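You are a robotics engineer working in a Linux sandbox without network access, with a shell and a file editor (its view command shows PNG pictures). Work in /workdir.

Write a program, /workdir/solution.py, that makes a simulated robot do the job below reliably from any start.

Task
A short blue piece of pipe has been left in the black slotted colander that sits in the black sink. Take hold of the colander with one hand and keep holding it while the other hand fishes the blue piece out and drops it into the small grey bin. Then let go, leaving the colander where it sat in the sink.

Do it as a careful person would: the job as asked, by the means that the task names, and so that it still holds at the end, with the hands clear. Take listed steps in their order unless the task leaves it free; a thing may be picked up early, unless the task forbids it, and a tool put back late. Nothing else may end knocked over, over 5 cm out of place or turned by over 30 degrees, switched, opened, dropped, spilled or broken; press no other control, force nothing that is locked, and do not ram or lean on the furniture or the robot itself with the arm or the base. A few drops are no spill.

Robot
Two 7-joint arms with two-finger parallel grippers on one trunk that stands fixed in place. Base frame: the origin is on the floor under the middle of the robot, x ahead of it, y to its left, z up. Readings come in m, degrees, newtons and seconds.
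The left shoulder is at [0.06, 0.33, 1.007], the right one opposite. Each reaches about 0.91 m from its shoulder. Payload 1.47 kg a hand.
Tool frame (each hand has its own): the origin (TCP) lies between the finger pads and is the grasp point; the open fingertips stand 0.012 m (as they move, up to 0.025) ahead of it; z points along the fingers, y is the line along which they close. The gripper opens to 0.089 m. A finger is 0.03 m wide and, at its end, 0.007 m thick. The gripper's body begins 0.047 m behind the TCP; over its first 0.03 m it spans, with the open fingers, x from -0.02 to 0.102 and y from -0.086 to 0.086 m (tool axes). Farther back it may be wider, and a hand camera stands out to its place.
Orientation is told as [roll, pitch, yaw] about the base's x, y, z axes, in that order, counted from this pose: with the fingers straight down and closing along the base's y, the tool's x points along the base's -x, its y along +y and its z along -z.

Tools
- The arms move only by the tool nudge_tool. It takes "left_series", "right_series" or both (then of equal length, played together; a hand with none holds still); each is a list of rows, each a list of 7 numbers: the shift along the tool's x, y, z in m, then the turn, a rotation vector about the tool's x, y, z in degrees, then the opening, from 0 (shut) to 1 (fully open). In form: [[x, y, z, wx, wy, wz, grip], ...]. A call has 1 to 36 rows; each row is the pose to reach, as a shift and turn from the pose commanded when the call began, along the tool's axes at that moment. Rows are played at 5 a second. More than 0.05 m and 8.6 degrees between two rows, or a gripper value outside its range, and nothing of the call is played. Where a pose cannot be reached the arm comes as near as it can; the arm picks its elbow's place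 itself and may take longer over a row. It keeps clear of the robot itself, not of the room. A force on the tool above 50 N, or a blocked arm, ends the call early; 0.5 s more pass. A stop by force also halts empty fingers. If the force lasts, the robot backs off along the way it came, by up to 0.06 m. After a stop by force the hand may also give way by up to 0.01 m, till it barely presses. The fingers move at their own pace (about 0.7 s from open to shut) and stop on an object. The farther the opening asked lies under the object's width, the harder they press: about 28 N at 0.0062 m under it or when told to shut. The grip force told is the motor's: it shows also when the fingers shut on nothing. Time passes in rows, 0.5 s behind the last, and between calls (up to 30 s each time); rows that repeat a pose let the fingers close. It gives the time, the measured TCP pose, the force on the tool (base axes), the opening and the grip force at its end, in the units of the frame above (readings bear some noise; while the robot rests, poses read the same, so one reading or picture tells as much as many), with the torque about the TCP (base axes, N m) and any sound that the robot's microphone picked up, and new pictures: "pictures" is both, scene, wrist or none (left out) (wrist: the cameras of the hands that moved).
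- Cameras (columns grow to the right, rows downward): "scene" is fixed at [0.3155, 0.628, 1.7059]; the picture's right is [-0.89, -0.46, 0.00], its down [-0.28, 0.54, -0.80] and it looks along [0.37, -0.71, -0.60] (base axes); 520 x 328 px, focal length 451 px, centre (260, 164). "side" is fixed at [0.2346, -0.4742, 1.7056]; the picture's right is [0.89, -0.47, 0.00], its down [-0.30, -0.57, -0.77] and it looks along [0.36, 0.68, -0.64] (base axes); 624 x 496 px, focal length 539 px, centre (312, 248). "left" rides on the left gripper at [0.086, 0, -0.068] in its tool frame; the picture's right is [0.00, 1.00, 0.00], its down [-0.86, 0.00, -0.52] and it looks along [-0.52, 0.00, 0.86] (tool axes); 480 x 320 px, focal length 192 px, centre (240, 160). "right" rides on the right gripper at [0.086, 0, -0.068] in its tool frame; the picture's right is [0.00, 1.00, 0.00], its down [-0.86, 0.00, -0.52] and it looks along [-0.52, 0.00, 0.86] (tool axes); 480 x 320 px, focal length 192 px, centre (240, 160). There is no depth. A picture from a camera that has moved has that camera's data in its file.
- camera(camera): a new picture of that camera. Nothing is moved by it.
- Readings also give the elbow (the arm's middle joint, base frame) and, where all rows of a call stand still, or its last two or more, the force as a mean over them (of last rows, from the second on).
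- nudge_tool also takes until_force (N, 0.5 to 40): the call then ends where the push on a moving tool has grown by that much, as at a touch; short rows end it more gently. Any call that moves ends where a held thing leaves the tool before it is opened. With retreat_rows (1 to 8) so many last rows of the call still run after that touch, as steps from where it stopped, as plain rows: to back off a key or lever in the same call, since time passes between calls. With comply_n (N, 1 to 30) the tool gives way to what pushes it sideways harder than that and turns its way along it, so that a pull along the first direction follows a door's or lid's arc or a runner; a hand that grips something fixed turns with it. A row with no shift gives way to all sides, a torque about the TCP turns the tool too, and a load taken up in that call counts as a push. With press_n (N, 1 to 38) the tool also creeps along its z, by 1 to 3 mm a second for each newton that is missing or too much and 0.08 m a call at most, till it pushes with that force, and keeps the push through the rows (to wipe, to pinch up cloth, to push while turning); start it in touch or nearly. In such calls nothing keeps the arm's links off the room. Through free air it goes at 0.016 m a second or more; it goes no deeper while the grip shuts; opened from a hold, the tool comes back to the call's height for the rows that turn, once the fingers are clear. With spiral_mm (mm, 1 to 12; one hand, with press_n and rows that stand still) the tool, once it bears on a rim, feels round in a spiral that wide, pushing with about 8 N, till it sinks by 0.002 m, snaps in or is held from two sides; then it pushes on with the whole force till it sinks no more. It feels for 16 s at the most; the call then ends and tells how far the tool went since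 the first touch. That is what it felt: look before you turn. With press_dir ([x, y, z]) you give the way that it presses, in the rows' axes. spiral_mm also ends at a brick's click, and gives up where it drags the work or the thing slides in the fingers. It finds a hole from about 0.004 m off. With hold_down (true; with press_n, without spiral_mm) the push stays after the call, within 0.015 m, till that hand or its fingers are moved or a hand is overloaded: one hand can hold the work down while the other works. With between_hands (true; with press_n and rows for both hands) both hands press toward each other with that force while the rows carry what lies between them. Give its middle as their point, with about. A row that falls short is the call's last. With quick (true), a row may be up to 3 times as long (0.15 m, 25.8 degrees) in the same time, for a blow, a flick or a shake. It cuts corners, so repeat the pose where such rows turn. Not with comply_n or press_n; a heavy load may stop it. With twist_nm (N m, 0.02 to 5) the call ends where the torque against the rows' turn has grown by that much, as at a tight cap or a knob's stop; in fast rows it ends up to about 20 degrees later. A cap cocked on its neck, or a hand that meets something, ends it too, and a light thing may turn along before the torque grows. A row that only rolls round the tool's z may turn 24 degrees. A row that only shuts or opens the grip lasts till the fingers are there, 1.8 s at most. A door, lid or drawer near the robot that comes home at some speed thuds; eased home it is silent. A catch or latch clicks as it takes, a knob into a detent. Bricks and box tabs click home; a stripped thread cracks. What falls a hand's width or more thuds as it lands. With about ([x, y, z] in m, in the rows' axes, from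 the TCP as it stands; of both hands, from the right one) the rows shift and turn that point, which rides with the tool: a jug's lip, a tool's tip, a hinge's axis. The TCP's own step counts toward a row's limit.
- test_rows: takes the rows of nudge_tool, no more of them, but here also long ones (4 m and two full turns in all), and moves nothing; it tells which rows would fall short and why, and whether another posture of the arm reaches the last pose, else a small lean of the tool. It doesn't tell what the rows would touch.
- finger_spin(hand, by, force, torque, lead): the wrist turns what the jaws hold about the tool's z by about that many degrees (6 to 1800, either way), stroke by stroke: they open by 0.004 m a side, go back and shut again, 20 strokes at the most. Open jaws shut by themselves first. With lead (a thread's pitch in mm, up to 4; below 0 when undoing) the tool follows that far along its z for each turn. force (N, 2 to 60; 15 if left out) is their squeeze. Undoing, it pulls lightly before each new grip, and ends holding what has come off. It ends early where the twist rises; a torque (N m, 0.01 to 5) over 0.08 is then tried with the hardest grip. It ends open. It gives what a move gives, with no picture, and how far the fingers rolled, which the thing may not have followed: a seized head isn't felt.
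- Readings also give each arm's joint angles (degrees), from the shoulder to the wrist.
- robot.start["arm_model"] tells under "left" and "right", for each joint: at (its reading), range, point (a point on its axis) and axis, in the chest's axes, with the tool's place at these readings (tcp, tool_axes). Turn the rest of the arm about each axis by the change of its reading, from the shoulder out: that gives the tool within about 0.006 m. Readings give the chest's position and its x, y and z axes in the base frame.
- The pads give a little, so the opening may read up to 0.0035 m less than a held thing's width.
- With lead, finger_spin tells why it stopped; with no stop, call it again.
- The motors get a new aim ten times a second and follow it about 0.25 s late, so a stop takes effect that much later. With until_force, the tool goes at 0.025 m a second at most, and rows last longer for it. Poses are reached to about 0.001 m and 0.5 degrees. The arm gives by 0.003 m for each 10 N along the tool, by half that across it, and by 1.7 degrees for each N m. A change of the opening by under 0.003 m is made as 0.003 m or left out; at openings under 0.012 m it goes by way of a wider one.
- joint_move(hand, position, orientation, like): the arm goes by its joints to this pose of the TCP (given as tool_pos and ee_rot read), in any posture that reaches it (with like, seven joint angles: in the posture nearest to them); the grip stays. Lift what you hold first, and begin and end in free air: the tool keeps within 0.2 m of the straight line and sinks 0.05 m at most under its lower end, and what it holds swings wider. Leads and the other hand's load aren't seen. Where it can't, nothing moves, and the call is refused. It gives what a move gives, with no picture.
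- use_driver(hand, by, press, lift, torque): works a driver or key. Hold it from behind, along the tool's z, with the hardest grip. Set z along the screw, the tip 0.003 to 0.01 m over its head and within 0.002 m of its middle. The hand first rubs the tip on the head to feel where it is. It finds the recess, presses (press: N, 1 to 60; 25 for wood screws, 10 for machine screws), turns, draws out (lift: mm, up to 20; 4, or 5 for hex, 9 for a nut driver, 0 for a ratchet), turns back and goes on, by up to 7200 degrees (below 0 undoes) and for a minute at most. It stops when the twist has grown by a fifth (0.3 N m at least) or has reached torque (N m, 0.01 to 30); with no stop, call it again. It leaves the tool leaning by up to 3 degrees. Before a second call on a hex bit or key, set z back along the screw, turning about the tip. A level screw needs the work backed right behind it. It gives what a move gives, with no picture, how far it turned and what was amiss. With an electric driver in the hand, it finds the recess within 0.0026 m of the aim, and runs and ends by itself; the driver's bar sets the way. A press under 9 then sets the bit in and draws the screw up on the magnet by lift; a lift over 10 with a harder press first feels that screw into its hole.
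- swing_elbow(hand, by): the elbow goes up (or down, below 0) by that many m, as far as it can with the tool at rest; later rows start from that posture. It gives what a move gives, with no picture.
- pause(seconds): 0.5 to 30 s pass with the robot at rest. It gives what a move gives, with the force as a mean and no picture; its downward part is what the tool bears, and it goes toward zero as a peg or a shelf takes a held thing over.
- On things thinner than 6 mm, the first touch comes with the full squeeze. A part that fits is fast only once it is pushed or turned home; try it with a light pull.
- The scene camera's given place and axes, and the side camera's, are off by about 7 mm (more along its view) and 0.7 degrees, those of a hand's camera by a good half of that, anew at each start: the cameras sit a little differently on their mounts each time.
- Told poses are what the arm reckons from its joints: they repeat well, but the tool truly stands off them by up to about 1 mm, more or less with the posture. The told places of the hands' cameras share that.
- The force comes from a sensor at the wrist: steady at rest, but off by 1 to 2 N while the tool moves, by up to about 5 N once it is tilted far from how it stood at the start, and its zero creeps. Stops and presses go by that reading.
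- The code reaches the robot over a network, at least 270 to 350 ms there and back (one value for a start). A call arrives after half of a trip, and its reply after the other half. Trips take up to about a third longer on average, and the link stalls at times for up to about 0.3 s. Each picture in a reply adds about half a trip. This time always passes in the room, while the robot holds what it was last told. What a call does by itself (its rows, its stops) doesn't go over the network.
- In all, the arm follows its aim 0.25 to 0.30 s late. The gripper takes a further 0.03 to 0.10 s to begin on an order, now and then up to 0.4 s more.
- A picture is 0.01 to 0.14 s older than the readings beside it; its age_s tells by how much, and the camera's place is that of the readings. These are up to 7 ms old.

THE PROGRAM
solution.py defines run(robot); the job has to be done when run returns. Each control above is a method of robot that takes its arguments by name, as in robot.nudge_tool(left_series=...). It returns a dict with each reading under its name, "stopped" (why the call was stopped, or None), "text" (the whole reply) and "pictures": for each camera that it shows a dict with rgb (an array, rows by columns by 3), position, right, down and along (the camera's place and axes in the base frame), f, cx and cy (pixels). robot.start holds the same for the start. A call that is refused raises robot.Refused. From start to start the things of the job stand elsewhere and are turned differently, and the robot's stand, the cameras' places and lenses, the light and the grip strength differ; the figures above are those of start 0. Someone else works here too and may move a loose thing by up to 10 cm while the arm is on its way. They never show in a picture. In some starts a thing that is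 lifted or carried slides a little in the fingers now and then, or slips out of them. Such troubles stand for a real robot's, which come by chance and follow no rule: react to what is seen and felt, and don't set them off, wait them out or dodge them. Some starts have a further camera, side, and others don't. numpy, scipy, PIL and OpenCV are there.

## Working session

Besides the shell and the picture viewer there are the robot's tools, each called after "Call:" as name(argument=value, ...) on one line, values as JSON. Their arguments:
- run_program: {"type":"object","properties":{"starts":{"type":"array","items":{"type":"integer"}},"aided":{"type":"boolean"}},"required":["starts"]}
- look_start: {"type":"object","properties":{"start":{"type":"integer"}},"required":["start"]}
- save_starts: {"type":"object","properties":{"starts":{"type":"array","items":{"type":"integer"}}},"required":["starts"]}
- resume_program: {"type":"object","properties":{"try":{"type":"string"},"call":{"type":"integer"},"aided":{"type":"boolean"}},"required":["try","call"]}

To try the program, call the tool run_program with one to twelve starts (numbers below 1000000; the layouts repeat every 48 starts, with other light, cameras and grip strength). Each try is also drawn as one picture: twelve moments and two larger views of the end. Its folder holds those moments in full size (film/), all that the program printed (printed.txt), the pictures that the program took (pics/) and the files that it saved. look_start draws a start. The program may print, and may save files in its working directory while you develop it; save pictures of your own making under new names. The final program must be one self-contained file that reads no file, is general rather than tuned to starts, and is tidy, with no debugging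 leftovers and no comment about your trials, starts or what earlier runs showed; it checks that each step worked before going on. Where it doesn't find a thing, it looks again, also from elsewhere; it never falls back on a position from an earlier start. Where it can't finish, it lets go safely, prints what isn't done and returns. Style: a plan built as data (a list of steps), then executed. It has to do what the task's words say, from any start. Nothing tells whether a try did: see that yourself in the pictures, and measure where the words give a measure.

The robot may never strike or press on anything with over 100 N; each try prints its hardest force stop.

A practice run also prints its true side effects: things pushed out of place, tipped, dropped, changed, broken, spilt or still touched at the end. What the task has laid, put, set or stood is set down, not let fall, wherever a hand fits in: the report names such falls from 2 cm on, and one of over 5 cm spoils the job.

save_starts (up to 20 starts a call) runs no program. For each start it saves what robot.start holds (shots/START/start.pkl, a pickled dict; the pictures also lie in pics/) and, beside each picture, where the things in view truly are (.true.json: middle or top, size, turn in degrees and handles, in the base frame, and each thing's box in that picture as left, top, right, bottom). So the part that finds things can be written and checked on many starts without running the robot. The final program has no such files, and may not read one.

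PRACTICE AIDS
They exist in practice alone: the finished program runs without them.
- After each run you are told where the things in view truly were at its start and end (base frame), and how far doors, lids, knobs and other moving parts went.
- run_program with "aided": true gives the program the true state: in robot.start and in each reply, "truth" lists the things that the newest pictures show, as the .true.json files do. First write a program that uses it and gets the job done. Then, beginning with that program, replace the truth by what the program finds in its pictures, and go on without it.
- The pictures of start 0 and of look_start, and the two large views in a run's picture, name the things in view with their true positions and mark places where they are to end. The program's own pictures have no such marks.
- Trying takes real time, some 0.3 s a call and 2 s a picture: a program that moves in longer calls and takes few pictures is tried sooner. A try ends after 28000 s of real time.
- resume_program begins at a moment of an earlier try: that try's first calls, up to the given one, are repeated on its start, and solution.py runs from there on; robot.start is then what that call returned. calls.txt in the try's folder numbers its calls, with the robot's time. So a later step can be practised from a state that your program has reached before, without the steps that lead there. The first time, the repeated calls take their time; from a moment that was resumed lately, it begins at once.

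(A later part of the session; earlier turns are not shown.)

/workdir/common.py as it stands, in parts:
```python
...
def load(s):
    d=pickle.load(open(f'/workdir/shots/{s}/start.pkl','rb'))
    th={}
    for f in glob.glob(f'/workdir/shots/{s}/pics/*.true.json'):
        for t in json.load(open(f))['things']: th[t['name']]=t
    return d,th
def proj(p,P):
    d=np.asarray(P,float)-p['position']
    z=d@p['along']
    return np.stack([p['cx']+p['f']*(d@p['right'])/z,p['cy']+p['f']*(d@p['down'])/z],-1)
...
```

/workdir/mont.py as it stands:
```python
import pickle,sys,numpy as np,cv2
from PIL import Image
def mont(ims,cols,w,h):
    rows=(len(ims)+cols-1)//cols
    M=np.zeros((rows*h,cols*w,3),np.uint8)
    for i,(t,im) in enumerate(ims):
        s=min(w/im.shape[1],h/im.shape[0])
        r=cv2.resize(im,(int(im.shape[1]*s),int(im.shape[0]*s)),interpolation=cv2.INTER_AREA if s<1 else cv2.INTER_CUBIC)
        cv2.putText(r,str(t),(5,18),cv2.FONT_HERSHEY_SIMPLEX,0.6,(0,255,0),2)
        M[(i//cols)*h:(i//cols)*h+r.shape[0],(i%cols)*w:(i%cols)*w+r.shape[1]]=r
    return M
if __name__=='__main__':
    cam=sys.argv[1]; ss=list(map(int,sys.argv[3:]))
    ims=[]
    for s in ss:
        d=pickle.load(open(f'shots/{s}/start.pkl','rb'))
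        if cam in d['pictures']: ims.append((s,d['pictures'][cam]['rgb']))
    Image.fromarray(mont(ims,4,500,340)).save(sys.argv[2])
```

View /workdir/view/r.png

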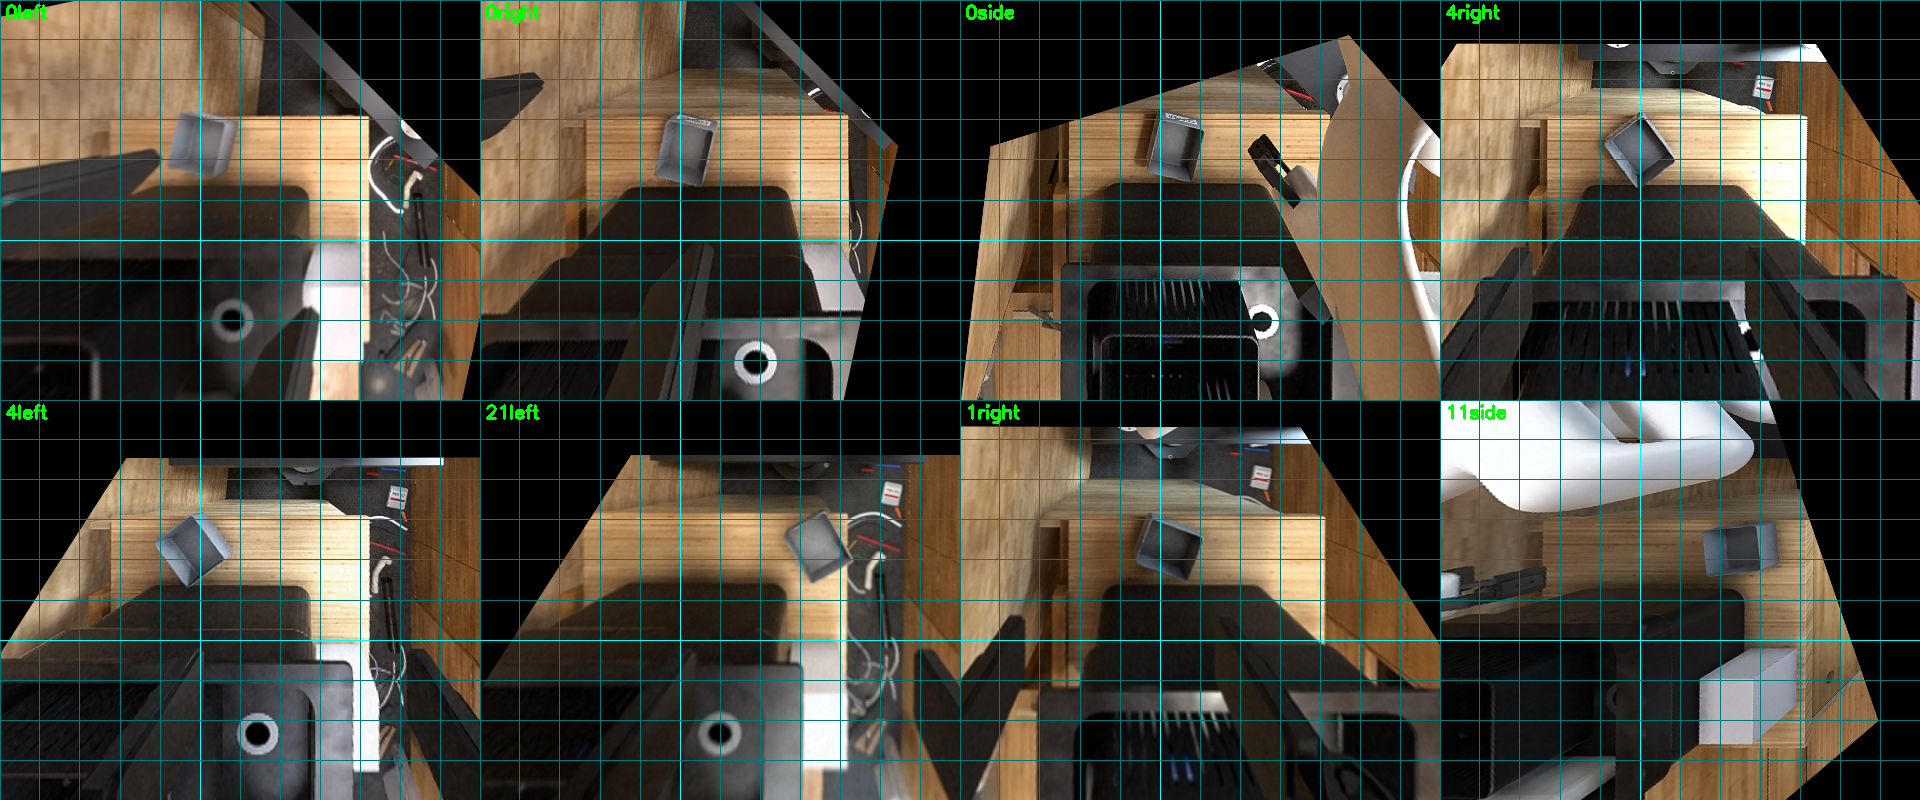

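```bash
cd /workdir; cat > solution.py <<'E'
import numpy as np, pickle
from scipy.spatial.transform import Rotation as Rot
R0=np.diag([-1.,1,-1])
def rz(a): return Rot.from_euler('z',a,degrees=True).as_matrix()
def ori(e): return Rot.from_euler('xyz',e,degrees=True).as_matrix()@R0
LOG=[]
def run(robot):
    st={'r':robot.start}
    LOG.append(robot.start)
    def pose(h): return np.array(st['r'][h+'_tool_pos']),ori(st['r'][h+'_ee_rot'])
    def rows(h,p,R,g):
        p0,Ra=pose(h)
        d=Ra.T@(p-p0); w=Rot.from_matrix(Ra.T@R).as_rotvec(degrees=True)
        n=int(max(1,np.ceil(np.linalg.norm(d)/0.03),np.ceil(np.linalg.norm(w)/7)))
        return [list(map(float,np.r_[d*k/n,w*k/n,g])) for k in range(1,n+1)]
    def go(h,p,R,g=1.0,pics='both'):
        rr=rows(h,np.array(p,float),R,g)
        t=robot.test_rows(**{h+'_series':rr})
        print('TEST',{k:v for k,v in t.items() if k!='pictures'} if len(LOG)<2 else t['text'])
        r=robot.nudge_tool(**{h+'_series':rr},pictures=pics)
        print(r['text'] if len(LOG)<2 else (h,p,r['time'],r[h+'_tool_pos'],r[h+'_ee_rot'],r[h+'_joint angles'],r['stopped']))
        print(list(r['pictures']))
        st['r']=r; LOG.append(r)
        try: LOG.append(robot.camera(camera='side'))
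        except Exception as e: print(e)
    print(robot.start.get('truth'))
    go('right',[0.3,-0.27,1.33],ori([0,0,0]),0.5)
    go('right',[0.3,-0.27,1.33],ori([0,0,0]),0.0)
    go('right',[0.3,-0.27,1.33],ori([0,0,0]),0.3)
    go('right',[0.5,-0.26,1.33],ori([0,0,0]))
    go('right',[0.62,-0.26,1.28],ori([0,-15,0]))
    go('left',[0.45,0.0,1.28],ori([0,0,-60]))
    go('left',[0.52,-0.06,1.25],ori([0,-25,-60]))
    go('right',[0.75,-0.26,1.28],ori([0,-15,0]))
    pickle.dump(LOG,open('log.pkl','wb'))
E
```

```text
(no output)
```

Call:
run_program(starts=[21], aided=true)

```text
start 21: the program ran to its end; ended at 23 s after 24 calls; force stops 0; side effects: none; picture: runs/004_start21/film.png
truly, at the start (base frame, m): sink colander middle [0.62, -0.26, 1.122], turned 90.0 degrees; pipe offcut middle [0.65, -0.26, 1.076], turned 90.0 degrees; parts bin middle [0.378, 0.087, 0.925], turned -60.0 degrees; flanged sink middle [0.64, -0.2, 1.097], turned 90.0 degrees
truly, at the end (base frame, m): sink colander middle [0.62, -0.26, 1.122], turned 90.0 degrees; pipe offcut middle [0.65, -0.26, 1.076], turned 90.0 degrees; parts bin middle [0.378, 0.087, 0.925], turned -60.0 degrees; flanged sink middle [0.64, -0.2, 1.097], turned 90.0 degrees; foam packing block middle [0.765, -0.14, 1.111]; sink bowl middle [0.64, -0.195, 0.977], turned 90.0 degrees; drain kit carton middle [0.7, 0.084, 0.957], turned 90.0 degrees; braided tap hose middle [0.831, -0.369, 0.984]; braided tap hose middle [0.829, -0.378, 0.974]

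left_grasp_force: 0.0
left_joint angles: [37.9, -3.9, 7.4, 63.7, 0.6, 120.2, -134.3]
left_elbow: [0.081, 0.3051, 1.303]
right_tool_pos: [0.2995, -0.2697, 1.3293]
right_ee_rot: [0.1, 0.0, 0.1]
right_ft_force: [0.1, -0.3, 0.1]
right_wrist_torque: [0.04, 0.02, 0.0]
right_gripper_width: 0.0444
right_grasp_force: 0.1
right_joint angles: [79.7, -27.0, -30.6, 69.2, -18.3, 132.9, -140.9]
right_elbow: [0.07, -0.426, 1.289]
right joints allow a turn about the tool's z of: [350.0, -70.0]
chest position: [0.0, -0.0, 1.007]
chest axes: [[1.0, 0.0, 0.0], [0.0, 1.0, 0.0], [0.0, 0.0, 1.0]]
['scene', 'right']
TEST every row is in reach
('right', [0.3, -0.27, 1.33], 4.0, [0.3006, -0.2704, 1.3308], [0.1, 0.0, 0.1], [79.8, -26.5, -31.0, 68.4, -18.3, 133.1, -141.3], None)
['scene', 'right']
TEST every row is in reach
('right', [0.3, -0.27, 1.33], 6.7, [0.2992, -0.2703, 1.3298], [0.1, 0.0, 0.1], [79.6, -26.9, -30.6, 69.0, -18.3, 133.0, -140.9], None)
['scene', 'right']
TEST right hand would fall short: row 6, 7 (row 6: joint 7 at its end (1 is at the shoulder); short by 0.03 m and 0.0 degrees; no clear posture reaches the last pose from here; it does with the tool turned by [21.0, -21.0, 0.0] degrees about the base axes)
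('right', [0.5, -0.26, 1.33], 10.3, [0.443, -0.2645, 1.3279], [-0.3, -0.1, -0.2], [17.4, 22.4, -26.0, 17.0, 15.1, 141.5, -174.7], None)
['scene', 'right']
TEST every row is in reach
('right', [0.62, -0.26, 1.28], 13.7, [0.6184, -0.2604, 1.2786], [0.0, -15.2, -0.1], [14.1, 31.7, -21.1, 22.2, 12.5, 111.8, -176.2], None)
['scene', 'right']
TEST left hand would fall short: row 6, 7, 8, 9 (row 6: joint 7 at its end (1 is at the shoulder); short by 0.005 m and 2.0 degrees; no clear posture reaches the last pose from here; it does with the tool turned by [-8.0, -29.0, 0.0] degrees about the base axes)
('left', [0.45, 0.0, 1.28], 16.9, [0.4007, 0.0239, 1.2845], [-0.2, 0.0, -38.0], [39.3, 27.4, 8.5, 20.3, -5.0, 132.5, -174.6], None)
['scene', 'left']
TEST every row is in reach
('left', [0.52, -0.06, 1.25], 19.9, [0.5195, -0.0604, 1.2508], [0.0, -25.0, -60.4], [-5.6, 48.5, 108.4, 54.7, -62.6, 100.2, -175.5], None)
['scene', 'left']
TEST right hand would fall short: row 1, 2, 3, 4, 5 (row 1: joint 7 at its end (1 is at the shoulder); short by 0.026 m and 0.0 degrees; no clear posture reaches the last pose from here)
('right', [0.75, -0.26, 1.28], 21.9, [0.6191, -0.2592, 1.2789], [0.0, -15.4, -0.1], [14.4, 31.7, -21.5, 22.3, 12.7, 111.6, -176.2], None)
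['scene', 'right']
```

```bash
cd /workdir; ls runs/004_start21 runs/004_start21/pics | head -30; head -c 2500 runs/004_start21/printed.txt; python3 - <<'E'
import pickle,numpy as np
from mont import mont
from PIL import Image
L=pickle.load(open('runs/004_start21/log.pkl','rb'))
ims=[]
for i,r in enumerate(L):
    for c,p in r['pictures'].items():
        if c in('left','right') and i>0: ims.append((f'{i}{c}',p['rgb']))
print(L[2].keys(), L[1].keys())
Image.fromarray(mont(ims,3,660,440)).save('view/a.png')
E
```

```text
runs/004_start21:
calls.txt
film
film.png
log.pkl
pics
printed.txt
solution.py

runs/004_start21/pics:
000_left.json
000_left.png
000_right.json
000_right.png
000_scene.json
000_scene.png
000_side.json
000_side.png
002_right.json
002_right.png
002_scene.json
002_scene.png
003_side.json
003_side.png
005_right.json
005_right.png
005_scene.json
005_scene.png
006_side.json
006_side.png
[{'name': 'sink colander', 'centre': [0.62, -0.26, 1.122], 'size': [0.26, 0.2, 0.122], 'yaw': 90.0, 'tilt': 0, 'foot_top_z': [1.061, 1.183]}, {'name': 'pipe offcut', 'centre': [0.65, -0.26, 1.076], 'size': [0.046, 0.021, 0.021], 'yaw': 90.0, 'tilt': 0, 'foot_top_z': [1.065, 1.086]}, {'name': 'parts bin', 'centre': [0.378, 0.087, 0.925], 'size': [0.11, 0.13, 0.05], 'yaw': -60.0, 'tilt': 0, 'foot_top_z': [0.9, 0.95]}, {'name': 'flanged sink', 'centre': [0.64, -0.2, 1.097], 'size': [0.524, 0.38, 0.085], 'yaw': 90.0, 'tilt': 0, 'foot_top_z': [1.055, 1.14]}]
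TEST {'stopped': None, 'text': 'every row is in reach', 'every row is in reach': '', 'truth': [{'name': 'sink colander', 'centre': [0.62, -0.26, 1.122], 'size': [0.26, 0.2, 0.122], 'yaw': 90.0, 'tilt': 0, 'foot_top_z': [1.061, 1.183]}, {'name': 'pipe offcut', 'centre': [0.65, -0.26, 1.076], 'size': [0.046, 0.021, 0.021], 'yaw': 90.0, 'tilt': 0, 'foot_top_z': [1.065, 1.086]}, {'name': 'parts bin', 'centre': [0.378, 0.087, 0.925], 'size': [0.11, 0.13, 0.05], 'yaw': -60.0, 'tilt': 0, 'foot_top_z': [0.9, 0.95]}, {'name': 'flanged sink', 'centre': [0.64, -0.2, 1.097], 'size': [0.524, 0.38, 0.085], 'yaw': 90.0, 'tilt': 0, 'foot_top_z': [1.055, 1.14]}]}
time: 1.4
left_tool_pos: [0.3134, 0.0661, 1.2951]
left_ee_rot: [0.0, 0.0, 0.0]
left_ft_force: [0.1, 0.0, 0.0]
left_wrist_torque: [0.01, 0.01, 0.0]
left_gripper_width: 0.0887
left_grasp_force: 0.0
left_joint angles: [37.9, -3.9, 7.4, 63.7, 0.6, 120.2, -134.3]
left_elbow: [0.081, 0.3051, 1.303]
right_tool_pos: [0.2995, -0.2697, 1.3293]
right_ee_rot: [0.1, 0.0, 0.1]
right_ft_force: [0.1, -0.3, 0.1]
right_wrist_torque: [0.04, 0.02, 0.0]
right_gripper_width: 0.0444
right_grasp_force: 0.1
right_joint angles: [79.7, -27.0, -30.6, 69.2, -18.3, 132.9, -140.9]
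right_elbow: [0.07, -0.426, 1.289]
right joints allow a turn about the tool's z of: [350.0, -70.0]
chest position: [0.0, -0.0, 1.007]
chest axes: [[1.0, 0.0, 0.0], [0.0, 1.0, 0.0], [0.0, 0.0, 1.0]]
['scene', 'right']
TEST every row is in reach
('right', [0.3, -0.27, 1.33], 4.0, [0.3006, -0.2704, 1.3308], [0.1, 0.0, 0.1], [79.8, -26.5, -31.0, 68.4, -18.3, 133.1, -141.3], None)
['scene', 'right']
TEST every row is in reach
('right', [0.3, -0.27, 1.33], 6.7, [0.2992, -0.2703, 1.3298], [0.1, 0.0, 0.1], [79.6, -26.9, -30.6, 69.0, -18.3, 133.0, -140.9], None)
['scene', 'right']
TEST right hand would fall short: row 6, 7 (row 6: joint 7 at its end (1 is at the shoulder); short by 0.03 m and 0.0 degrees; no clear posture reachdict_keys(['stopped', 'text', 'taken', 'truth', 'pictures']) dict_keys(['stopped', 'text', 'time', 'left_tool_pos', 'left_ee_rot', 'left_ft_force', 'left_wrist_torque', 'left_gripper_width', 'left_grasp_force', 'left_joint angles', 'left_elbow', 'right_tool_pos', 'right_ee_rot', 'right_ft_force', 'right_wrist_torque', 'right_gripper_width', 'right_grasp_force', 'right_joint angles', 'right_elbow', "right joints allow a turn about the tool's z of", 'chest position', 'chest axes', 'truth', 'pictures'])
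```

View /workdir/view/a.png

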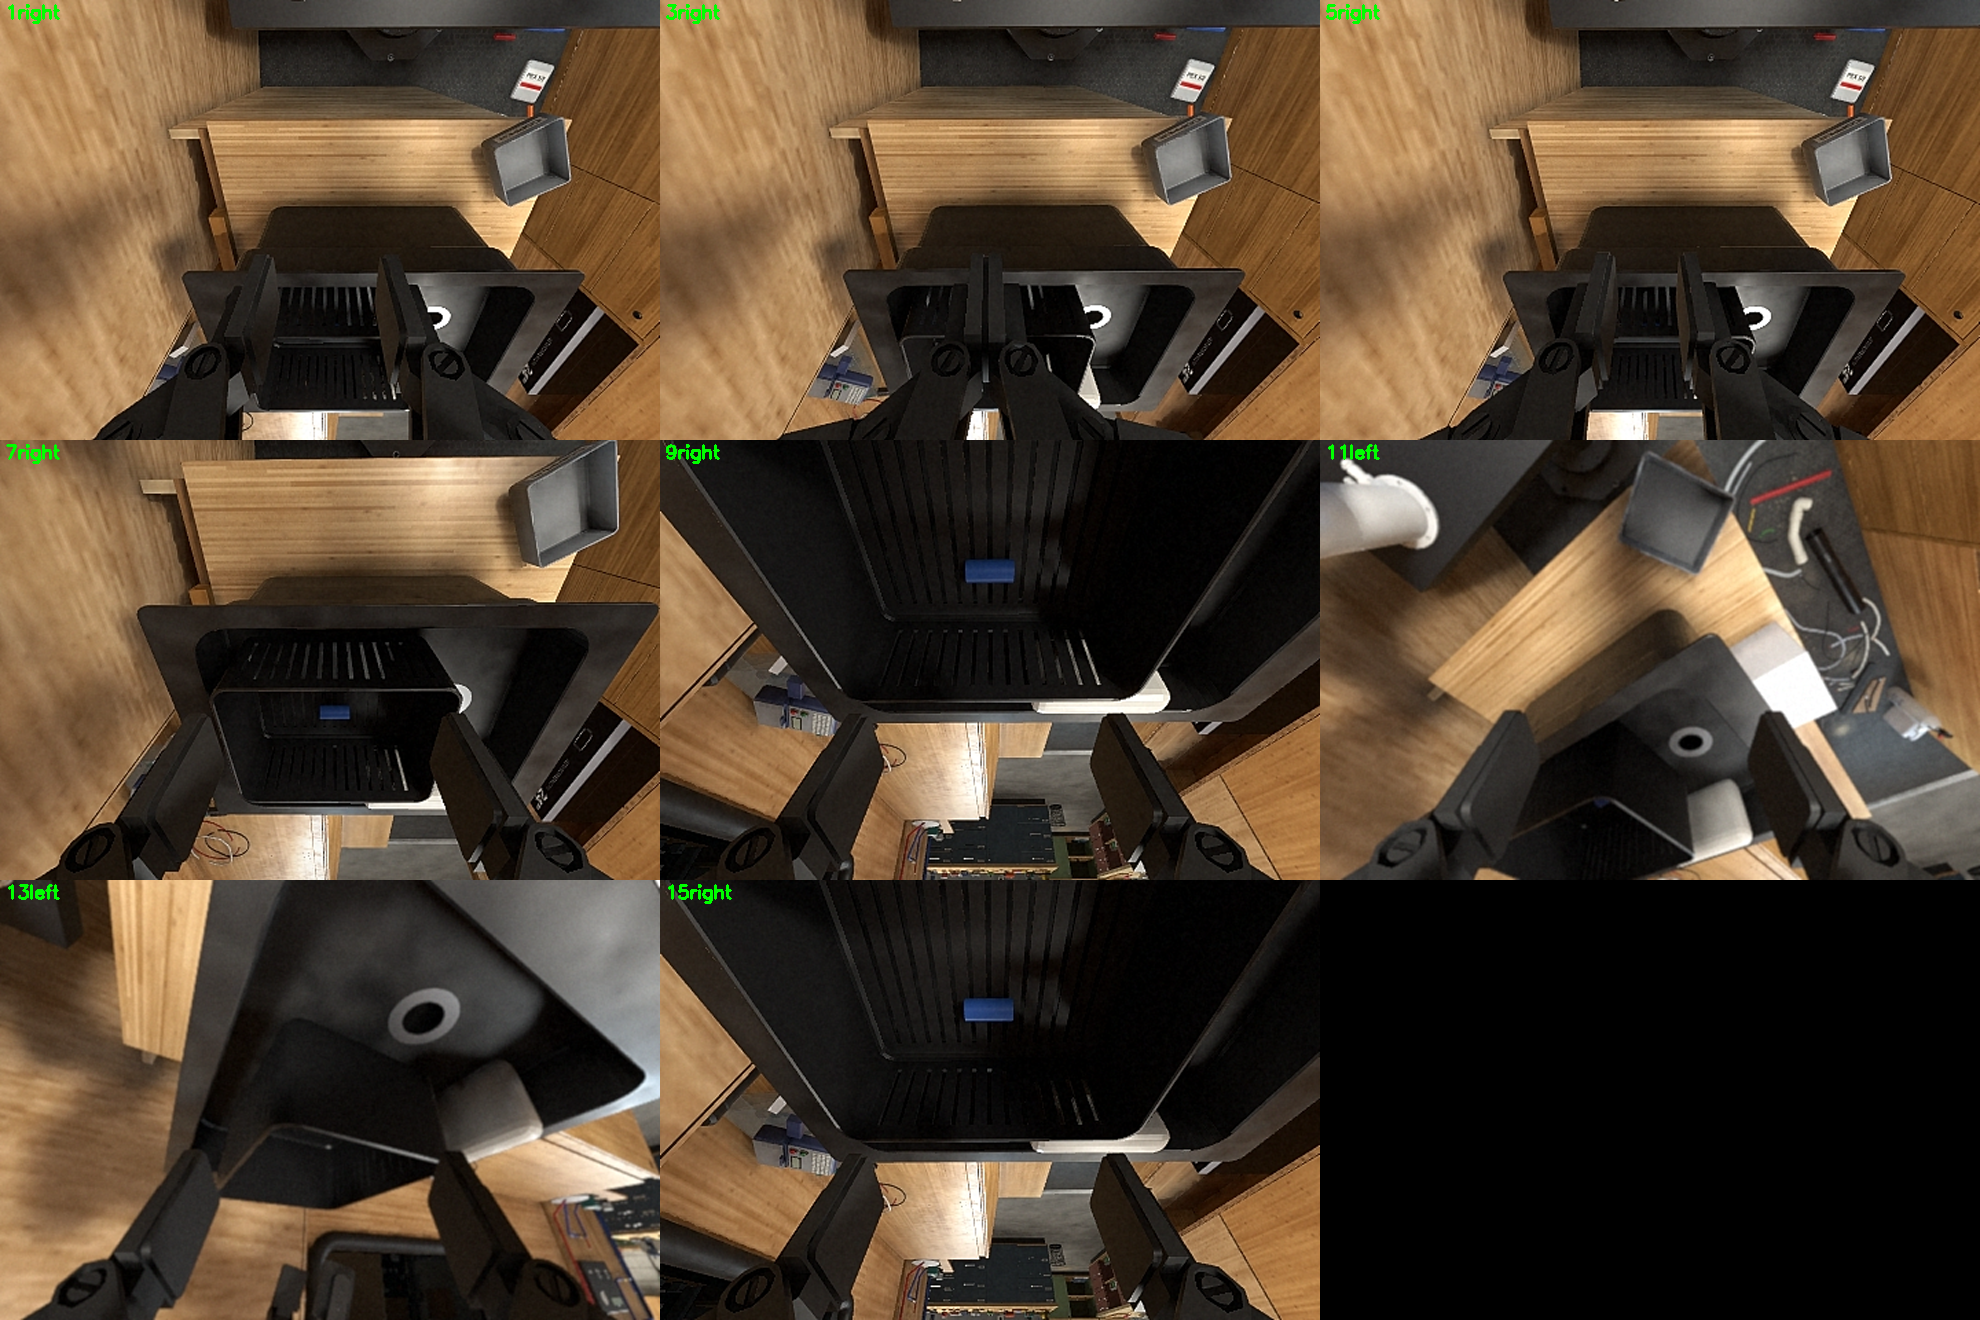

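```bash
cd /workdir; cat > kin0.py <<'E'
import numpy as np
from scipy.spatial.transform import Rotation as Rot
def frames(model,q,chest=np.array([0,0,1.007])):
    R=np.eye(3); t=np.zeros(3); out=[]
    for i in range(7):
        a=np.array(model['axis'][i]); a=a/np.linalg.norm(a); p=np.array(model['point'][i])
        Ri=Rot.from_rotvec(a*np.radians(q[i]-model['at'][i])).as_matrix()
        t=t+R@(p-Ri@p); R=R@Ri
        out.append((R@p+t+chest,R@a))
    return out,R@np.array(model['tcp'])+t+chest,R@np.array(model['tool_axes']).T
E
python3 - <<'E'
from common import *
from kin0 import *
np.set_printoptions(precision=4,suppress=True)
for s in (0,21):
  d,th=load(s)
  for h in('left','right'):
    m=d['arm_model'][h]
    o,p,R=frames(m,np.zeros(7),np.zeros(3))
    print(s,h)
    for a,b in o: print('  ',a,b)
    print(p,R.tolist().__repr__()[:0],R.round(3).tolist())
L=pickle.load(open('runs/004_start21/log.pkl','rb'))
for r in L:
    if 'left_tool_pos' in r:
        for h in('left','right'):
            o,p,R=frames(L[0]['arm_model'][h],r[h+'_joint angles']); print(h,p-r[h+'_tool_pos'],end=' ')
        print()
import cv2
from PIL import Image
ims=[]
for i,c in[(7,'right'),(9,'right')]:
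    p=L[i]['pictures'][c]
    k=3
    im=(255*(p['rgb']/255.)**0.5).astype(np.uint8)
    im=cv2.resize(im,None,fx=k,fy=k,interpolation=cv2.INTER_CUBIC)
    for z,a,b in[(1.183,.1,.13),(1.065,.09,.12)]:
        P=np.array([[0.62+sx*a,-0.26+sy*b,z] for sx,sy in[(1,1),(1,-1),(-1,-1),(-1,1)]])
        for j in range(4):
            Q=np.linspace(P[j],P[(j+1)%4],30)
            for u,v in proj(p,Q)*k:
                if abs(u)<3000 and abs(v)<3000: cv2.circle(im,(int(u),int(v)),1,(255,0,0),-1)
    ims.append(im[300:850] if i==7 else im[0:700])
Image.fromarray(np.vstack(ims)).save('view/a.png')
E
```

```text
0 left
   [0.06 0.33 0.  ] [ 0.  0. -1.]
   [0.06 0.33 0.  ] [0. 1. 0.]
   [0.06  0.33  0.293] [-0.0001 -0.     -1.    ]
   [0.1125 0.33   0.2929] [ 0.0001  1.     -0.    ]
   [0.035  0.33   0.6354] [-0. -0. -1.]
   [0.035  0.33   0.6354] [ 0.      1.     -0.0001]
   [-0.041   0.33    0.7324] [-0.0001 -0.0001 -1.    ]
[-0.041   0.33    0.8822]  [[-1.0, -0.0, 0.0], [0.0, -1.0, 0.0], [0.0, 0.0, 1.0]]
0 right
   [ 0.06 -0.33  0.  ] [0. 0. 1.]
   [ 0.06 -0.33  0.  ] [ 0.  1. -0.]
   [ 0.06  -0.33   0.293] [ 0.0001 -0.      1.    ]
   [ 0.1125 -0.33    0.293 ] [-0.  1.  0.]
   [ 0.035  -0.3301  0.6355] [0. 0. 1.]
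   [ 0.035  -0.3301  0.6355] [-0.0001  1.      0.    ]
   [-0.041  -0.3301  0.7325] [ 0. -0.  1.]
[-0.041  -0.3301  0.8823]  [[-1.0, 0.0, 0.0], [-0.0, -1.0, -0.0], [0.0, -0.0, 1.0]]
21 left
   [0.06 0.33 0.  ] [ 0.  0. -1.]
   [0.06 0.33 0.  ] [-0.0001  1.     -0.    ]
   [0.06   0.3301 0.293 ] [ 0.  0. -1.]
   [0.1125 0.33   0.293 ] [-0.  1.  0.]
   [0.035  0.33   0.6355] [-0.  0. -1.]
   [0.035  0.33   0.6355] [-0.  1.  0.]
   [-0.0409  0.33    0.7325] [-0.0001  0.0001 -1.    ]
[-0.041   0.3301  0.8823]  [[-1.0, 0.0, 0.0], [-0.0, -1.0, -0.0], [0.0, -0.0, 1.0]]
21 right
   [ 0.06 -0.33  0.  ] [0. 0. 1.]
   [ 0.06 -0.33  0.  ] [-0.  1. -0.]
   [ 0.06   -0.33    0.2931] [0.0001 0.     1.    ]
   [ 0.1125 -0.33    0.293 ] [-0.  1.  0.]
   [ 0.035  -0.3299  0.6355] [0.0002 0.0001 1.    ]
   [ 0.035  -0.3299  0.6355] [-0.0001  1.     -0.    ]
   [-0.041  -0.3299  0.7325] [0.     0.0001 1.    ]
[-0.0408 -0.3299  0.8823]  [[-1.0, 0.0, 0.0], [-0.0, -1.0, 0.0], [0.0, 0.0, 1.0]]
left [0.0002 0.0005 0.0001] right [-0.      0.0003 -0.0004] 
left [0.0002 0.0005 0.0001] right [ 0.0001 -0.0003 -0.0002] 
left [0.0002 0.0005 0.0001] right [0.0003 0.0002 0.    ] 
left [0.0002 0.0005 0.0001] right [ 0.0003 -0.0001 -0.0001] 
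left [0.0001 0.0005 0.0001] right [-0.0001 -0.0001  0.0002] 
left [0.0005 0.0001 0.0002] right [0.0002 0.0001 0.0002] 
left [-0.0003  0.0004 -0.0001] right [ 0.0002 -0.0004 -0.0005] 
left [ 0.0005  0.0004 -0.0002] right [ 0.0004 -0.     -0.0001] 
left [-0.0001  0.0001  0.    ] right [0.0001 0.0003 0.0001] 
```

View /workdir/view/a.png

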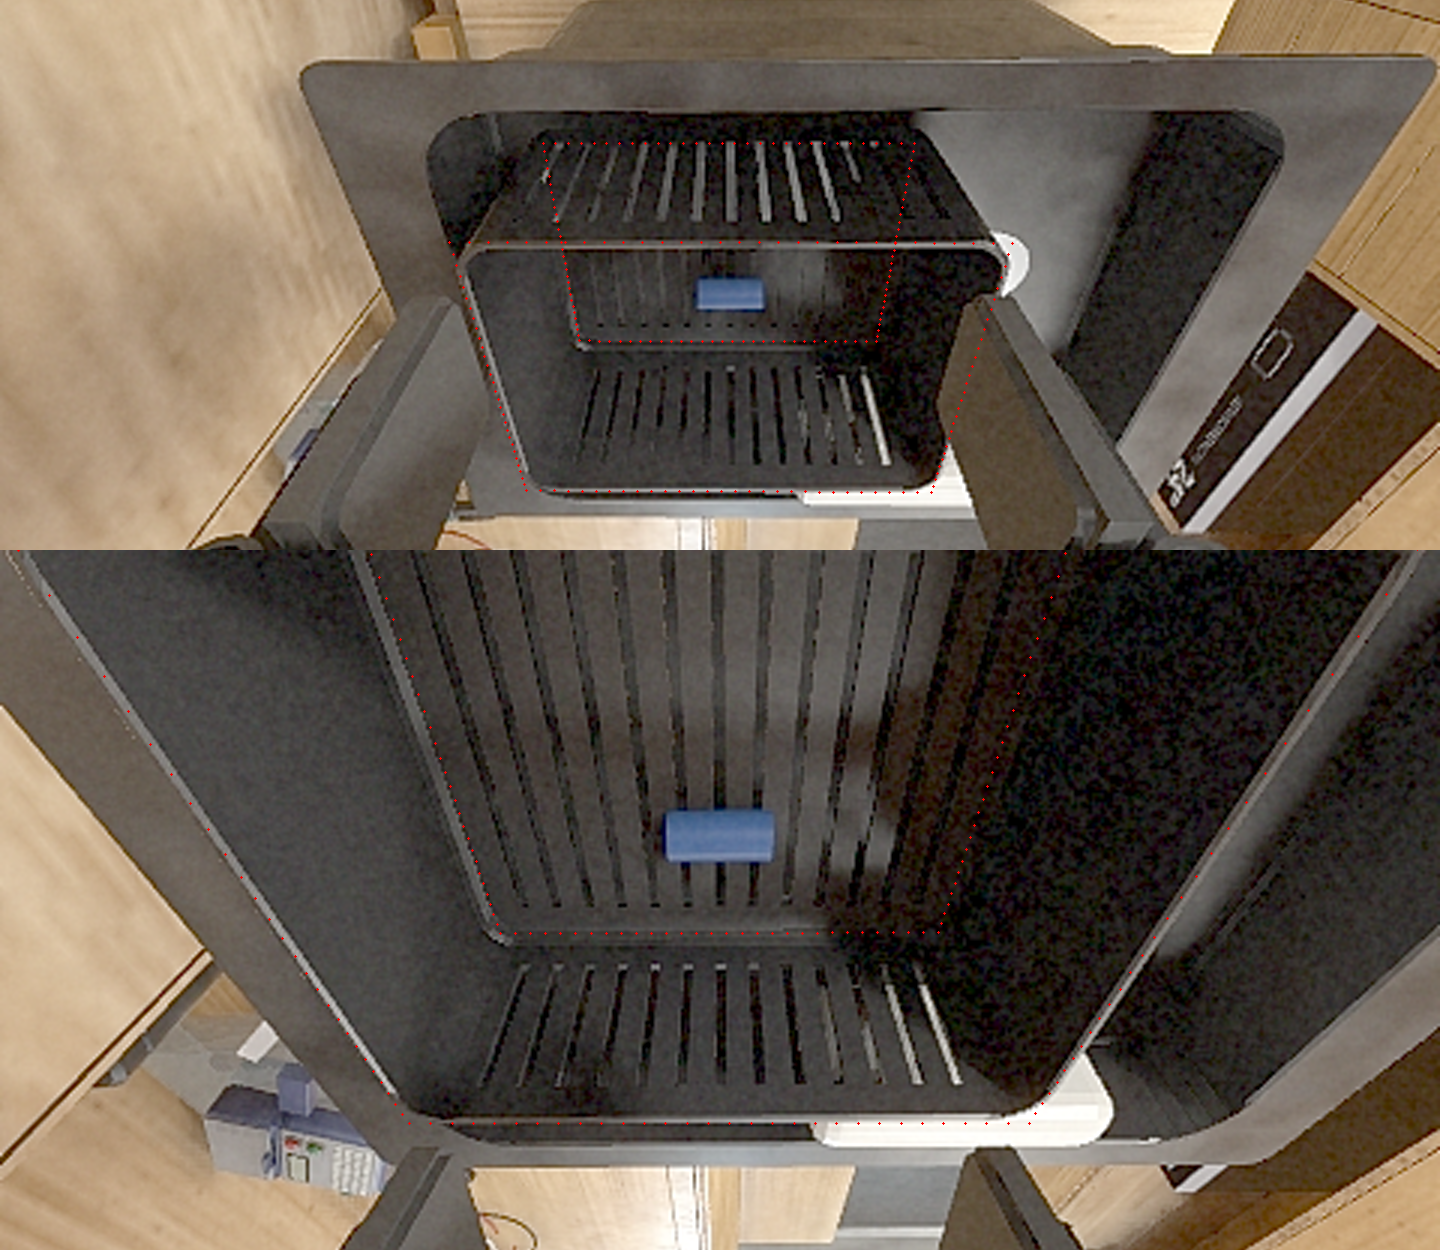

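```bash
cd /workdir; cat > carve.py <<'E'
from common import *
import cv2
from PIL import Image
from scipy.spatial.transform import Rotation as Rot
# zero-config, right arm convention
PTS=np.array([[0,0,0],[0,0,0],[0,0,.293],[.0525,0,.293],[-.025,0,.6355],[-.025,0,.6355],[-.101,0,.7325]])
AX=np.array([[0,0,1],[0,1,0],[0,0,1],[0,1,0],[0,0,1],[0,1,0],[0,0,1.]])
def links(h,q):
    R=np.eye(3);t=np.zeros(3);out=[]
    M=np.diag([1,-1 if h=='left' else 1,1.]); S=np.array([.06,.33 if h=='left' else -.33,1.007])
    for i in range(7):
        Ri=Rot.from_rotvec(AX[i]*np.radians(q[i])).as_matrix()
        t=t+R@(PTS[i]-Ri@PTS[i]);R=R@Ri
        out.append((M@R,M@t+S))
    return out
views=[]
for s in range(48):
    d,_=load(s)
    for c in('scene','side'):
        if c in d['pictures']: views.append((d['pictures'][c],d))
L=pickle.load(open('runs/004_start21/log.pkl','rb'))
for i,r in enumerate(L):
    st=r if 'left_tool_pos' in r else L[i-1]
    for c in('scene','side'):
        if c in r['pictures'] and i>0: views.append((r['pictures'][c],st))
def white(p):
    im=p['rgb'].astype(float)+1
    mx=im.max(2);mn=im.min(2)
    return ((mn/mx>0.62)&(mx>95)).astype(np.float32)
W=[white(p) for p,_ in views]
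def carve(li,box,res=0.005):
    g=[np.arange(a,b,res) for a,b in box]
    P=np.stack(np.meshgrid(*g,indexing='ij'),-1); sh=P.shape[:3]; P=P.reshape(-1,3)
    n=np.zeros(len(P));w=np.zeros(len(P))
    for (p,st),m in zip(views,W):
        for h in('left','right'):
            R,t=links(h,st[h+'_joint angles'])[li]
            Q=P@R.T+t
            uv=proj(p,Q); ok=(uv[:,0]>0)&(uv[:,1]>0)&(uv[:,0]<m.shape[1]-1)&(uv[:,1]<m.shape[0]-1)&((Q-p['position'])@p['along']>0.05)
            n+=ok; w[ok]+=m[uv[ok,1].astype(int),uv[ok,0].astype(int)]
    return (w/np.maximum(n,1)).reshape(sh),g
if __name__=='__main__':
    rows=[]
    for li,zc,xc in[(1,0.1,0),(2,.25,0.02),(3,.36,0.0),(4,.56,-.025),(5,.66,-.07)]:
        V,g=carve(li,[(xc-.15,xc+.15),(-.15,.15),(zc-.18,zc+.18)])
        ims=[]
        for ax,gg in((1,g[0]),(0,g[1])):
            A=V.max(ax).T[::-1]
            im=cv2.applyColorMap((np.clip((A-0.5)*2,0,1)*255).astype(np.uint8),cv2.COLORMAP_INFERNO)[...,::-1]
            im=cv2.resize(im,None,fx=6,fy=6,interpolation=cv2.INTER_NEAREST).copy()
            for k in np.arange(-.3,1,0.05):
                x=int((k-gg[0])/0.005*6); cv2.line(im,(x,0),(x,im.shape[0]),(0,160,0),1); cv2.putText(im,'%.2f'%k,(x,12),0,0.35,(0,255,255))
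                y=int((g[2][-1]-k)/0.005*6); cv2.line(im,(0,y),(im.shape[1],y),(0,160,0),1); cv2.putText(im,'%.2f'%k,(0,y),0,0.35,(0,255,255))
            ims.append(cv2.resize(im,(360,432)))
        rows.append(np.vstack(ims))
    Image.fromarray(np.hstack(rows)).save('view/a.png')
E
time python3 carve.py
```

```text
real	0m8.750s
user	0m15.317s
sys	0m0.327s
```

View /workdir/view/a.png

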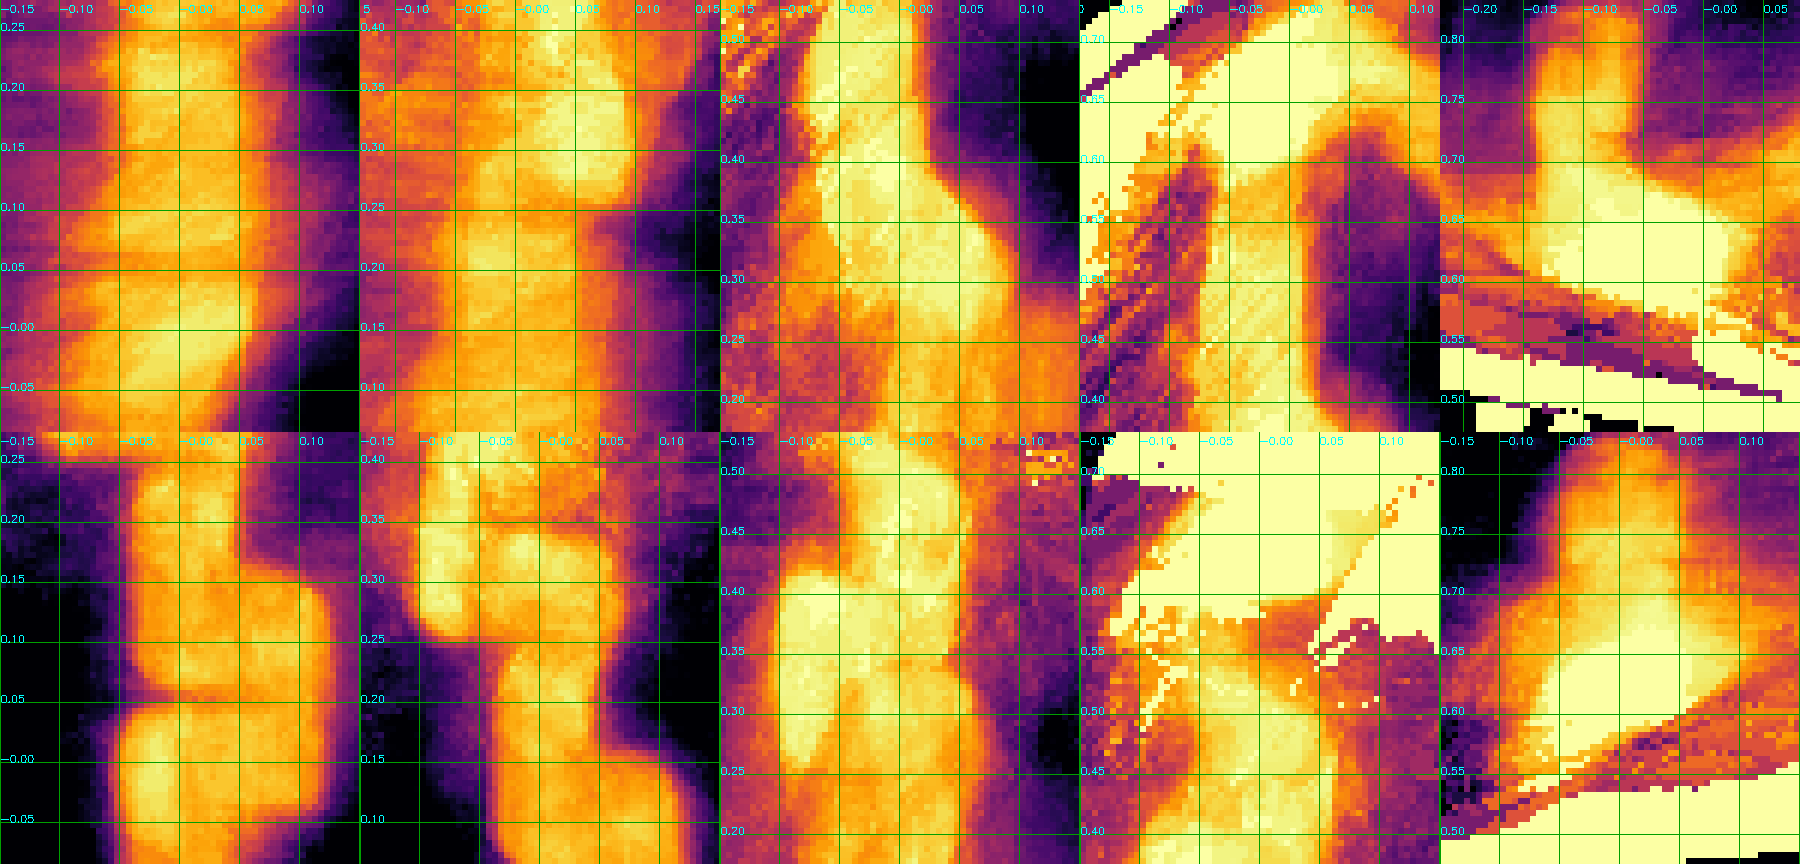

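```bash
cd /workdir; cat > ov.py <<'E'
from carve import *
import itertools
BALLS=[(0,0,0,0,.058),(1,0,0.08,0,.05),(1,0,0.08,0.1,.05),(1,0,0,0.1,.048),(1,0,0,0.16,.046),(1,0,0,0.21,.046),
(2,0.03,0,0.26,.048),(2,0.0525,0.03,0.293,.048),(2,0.0525,-0.02,0.293,.048),
(3,0.0525,-0.07,0.293,.045),(3,0.015,-0.07,0.335,.043),(3,-0.025,-0.06,0.38,.046),(3,-0.025,0,0.39,.045),(3,-0.025,0,0.44,.044),
(4,-0.025,0.005,0.49,.043),(4,-0.025,0.035,0.54,.04),(4,-0.025,0.062,0.585,.038),(4,-0.025,0.068,0.6355,.04),
(5,-0.025,0.02,0.6355,.043),(5,-0.025,-0.01,0.6355,.043),(5,-0.065,0,0.64,.043),(5,-0.101,0,0.635,.044),(5,-0.101,0,0.68,.04),(5,-0.101,0,0.72,.04)]
def gboxes(w):
    sa=(w/2+.026-.035)/.055; a=np.arcsin(sa); tip=.012+.055*np.cos(a)-.042
    B=[]
    def box(x,y,z): return np.array(list(itertools.product(x,y,z)))
    for s in(1,-1):
        B.append(box((-.015,.015),(s*w/2,s*(w/2+.007)),(tip-.04,tip)))
        e=a+np.radians(24); 
        B.append(box((-.006,.006),[s*(.035+.055*np.sin(e))]*2,[-.091+.055*np.cos(e)]*2))
    b=box((-1,1),(-1,1),(-.047,-.15)); b[:,0]*=np.where(b[:,2]>-.1,.02,.037); b[:,1]*=np.where(b[:,2]>-.1,.052,.04); B.append(b)
    B.append(box((-.06,-.03),(-.016,.016),(-.12,-.08)))
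    c=box((-.012,.012),(-.012,.012),(-.024,0)); Rc=np.array([[.855,0,-.518],[0,1,0],[.518,0,.855]]); B.append(c@Rc.T+[.086,0,-.068])
    return B
R0=np.diag([-1.,1,-1])
def draw(p,st,k=3,balls=True):
    im=cv2.resize(p['rgb'],None,fx=k,fy=k,interpolation=cv2.INTER_CUBIC)
    for h in('left','right'):
        ls=links(h,st[h+'_joint angles'])
        if balls:
          for li,x,y,z,r in BALLS:
            Q=ls[li][0]@[x,y,z]+ls[li][1]; dz=(Q-p['position'])@p['along']
            if dz>0.1:
                u,v=proj(p,Q)*k; cv2.circle(im,(int(u),int(v)),int(r*p['f']/dz*k),(255,0,0) if h=='left' else (0,160,0),1)
        R=Rot.from_euler('xyz',st[h+'_ee_rot'],degrees=True).as_matrix()@R0
        for b in gboxes(st[h+'_gripper_width']):
            uv=(proj(p,b@R.T+st[h+'_tool_pos'])*k).astype(int)
            for i in range(8):
                for j in(1,2,4):
                    if i&j==0: cv2.line(im,tuple(map(int,uv[i])),tuple(map(int,uv[i+j])),(0,255,255),1)
    return im
def cropg(p,st,h,k=4,n=400):
    im=draw(p,st,k,False); u,v=(proj(p,np.array(st[h+'_tool_pos'])+[0,0,.06])*k).astype(int)
    im=cv2.copyMakeBorder(im,n,n,n,n,0)
    return im[v+n//2:v+n//2+n,u+n//2:u+n//2+n]
if __name__=='__main__':
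    d9=load(9)[0]; d29=load(29)[0]
    a=draw(d9['pictures']['side'],d9,2)[:800,300:1100]; b=draw(L[14]['pictures']['side'],L[13],2)[:800,200:1000]
    c=np.hstack([cropg(L[1]['pictures']['scene'],L[1],'right'),cropg(L[3]['pictures']['scene'],L[3],'right'),cropg(d9['pictures']['side'],d9,'right',3),cropg(L[9]['pictures']['scene'],L[9],'right',3)])
    Image.fromarray(np.vstack([np.hstack([a,b]),c])).save('view/a.png')
E
python3 ov.py
```

```text
(no output)
```

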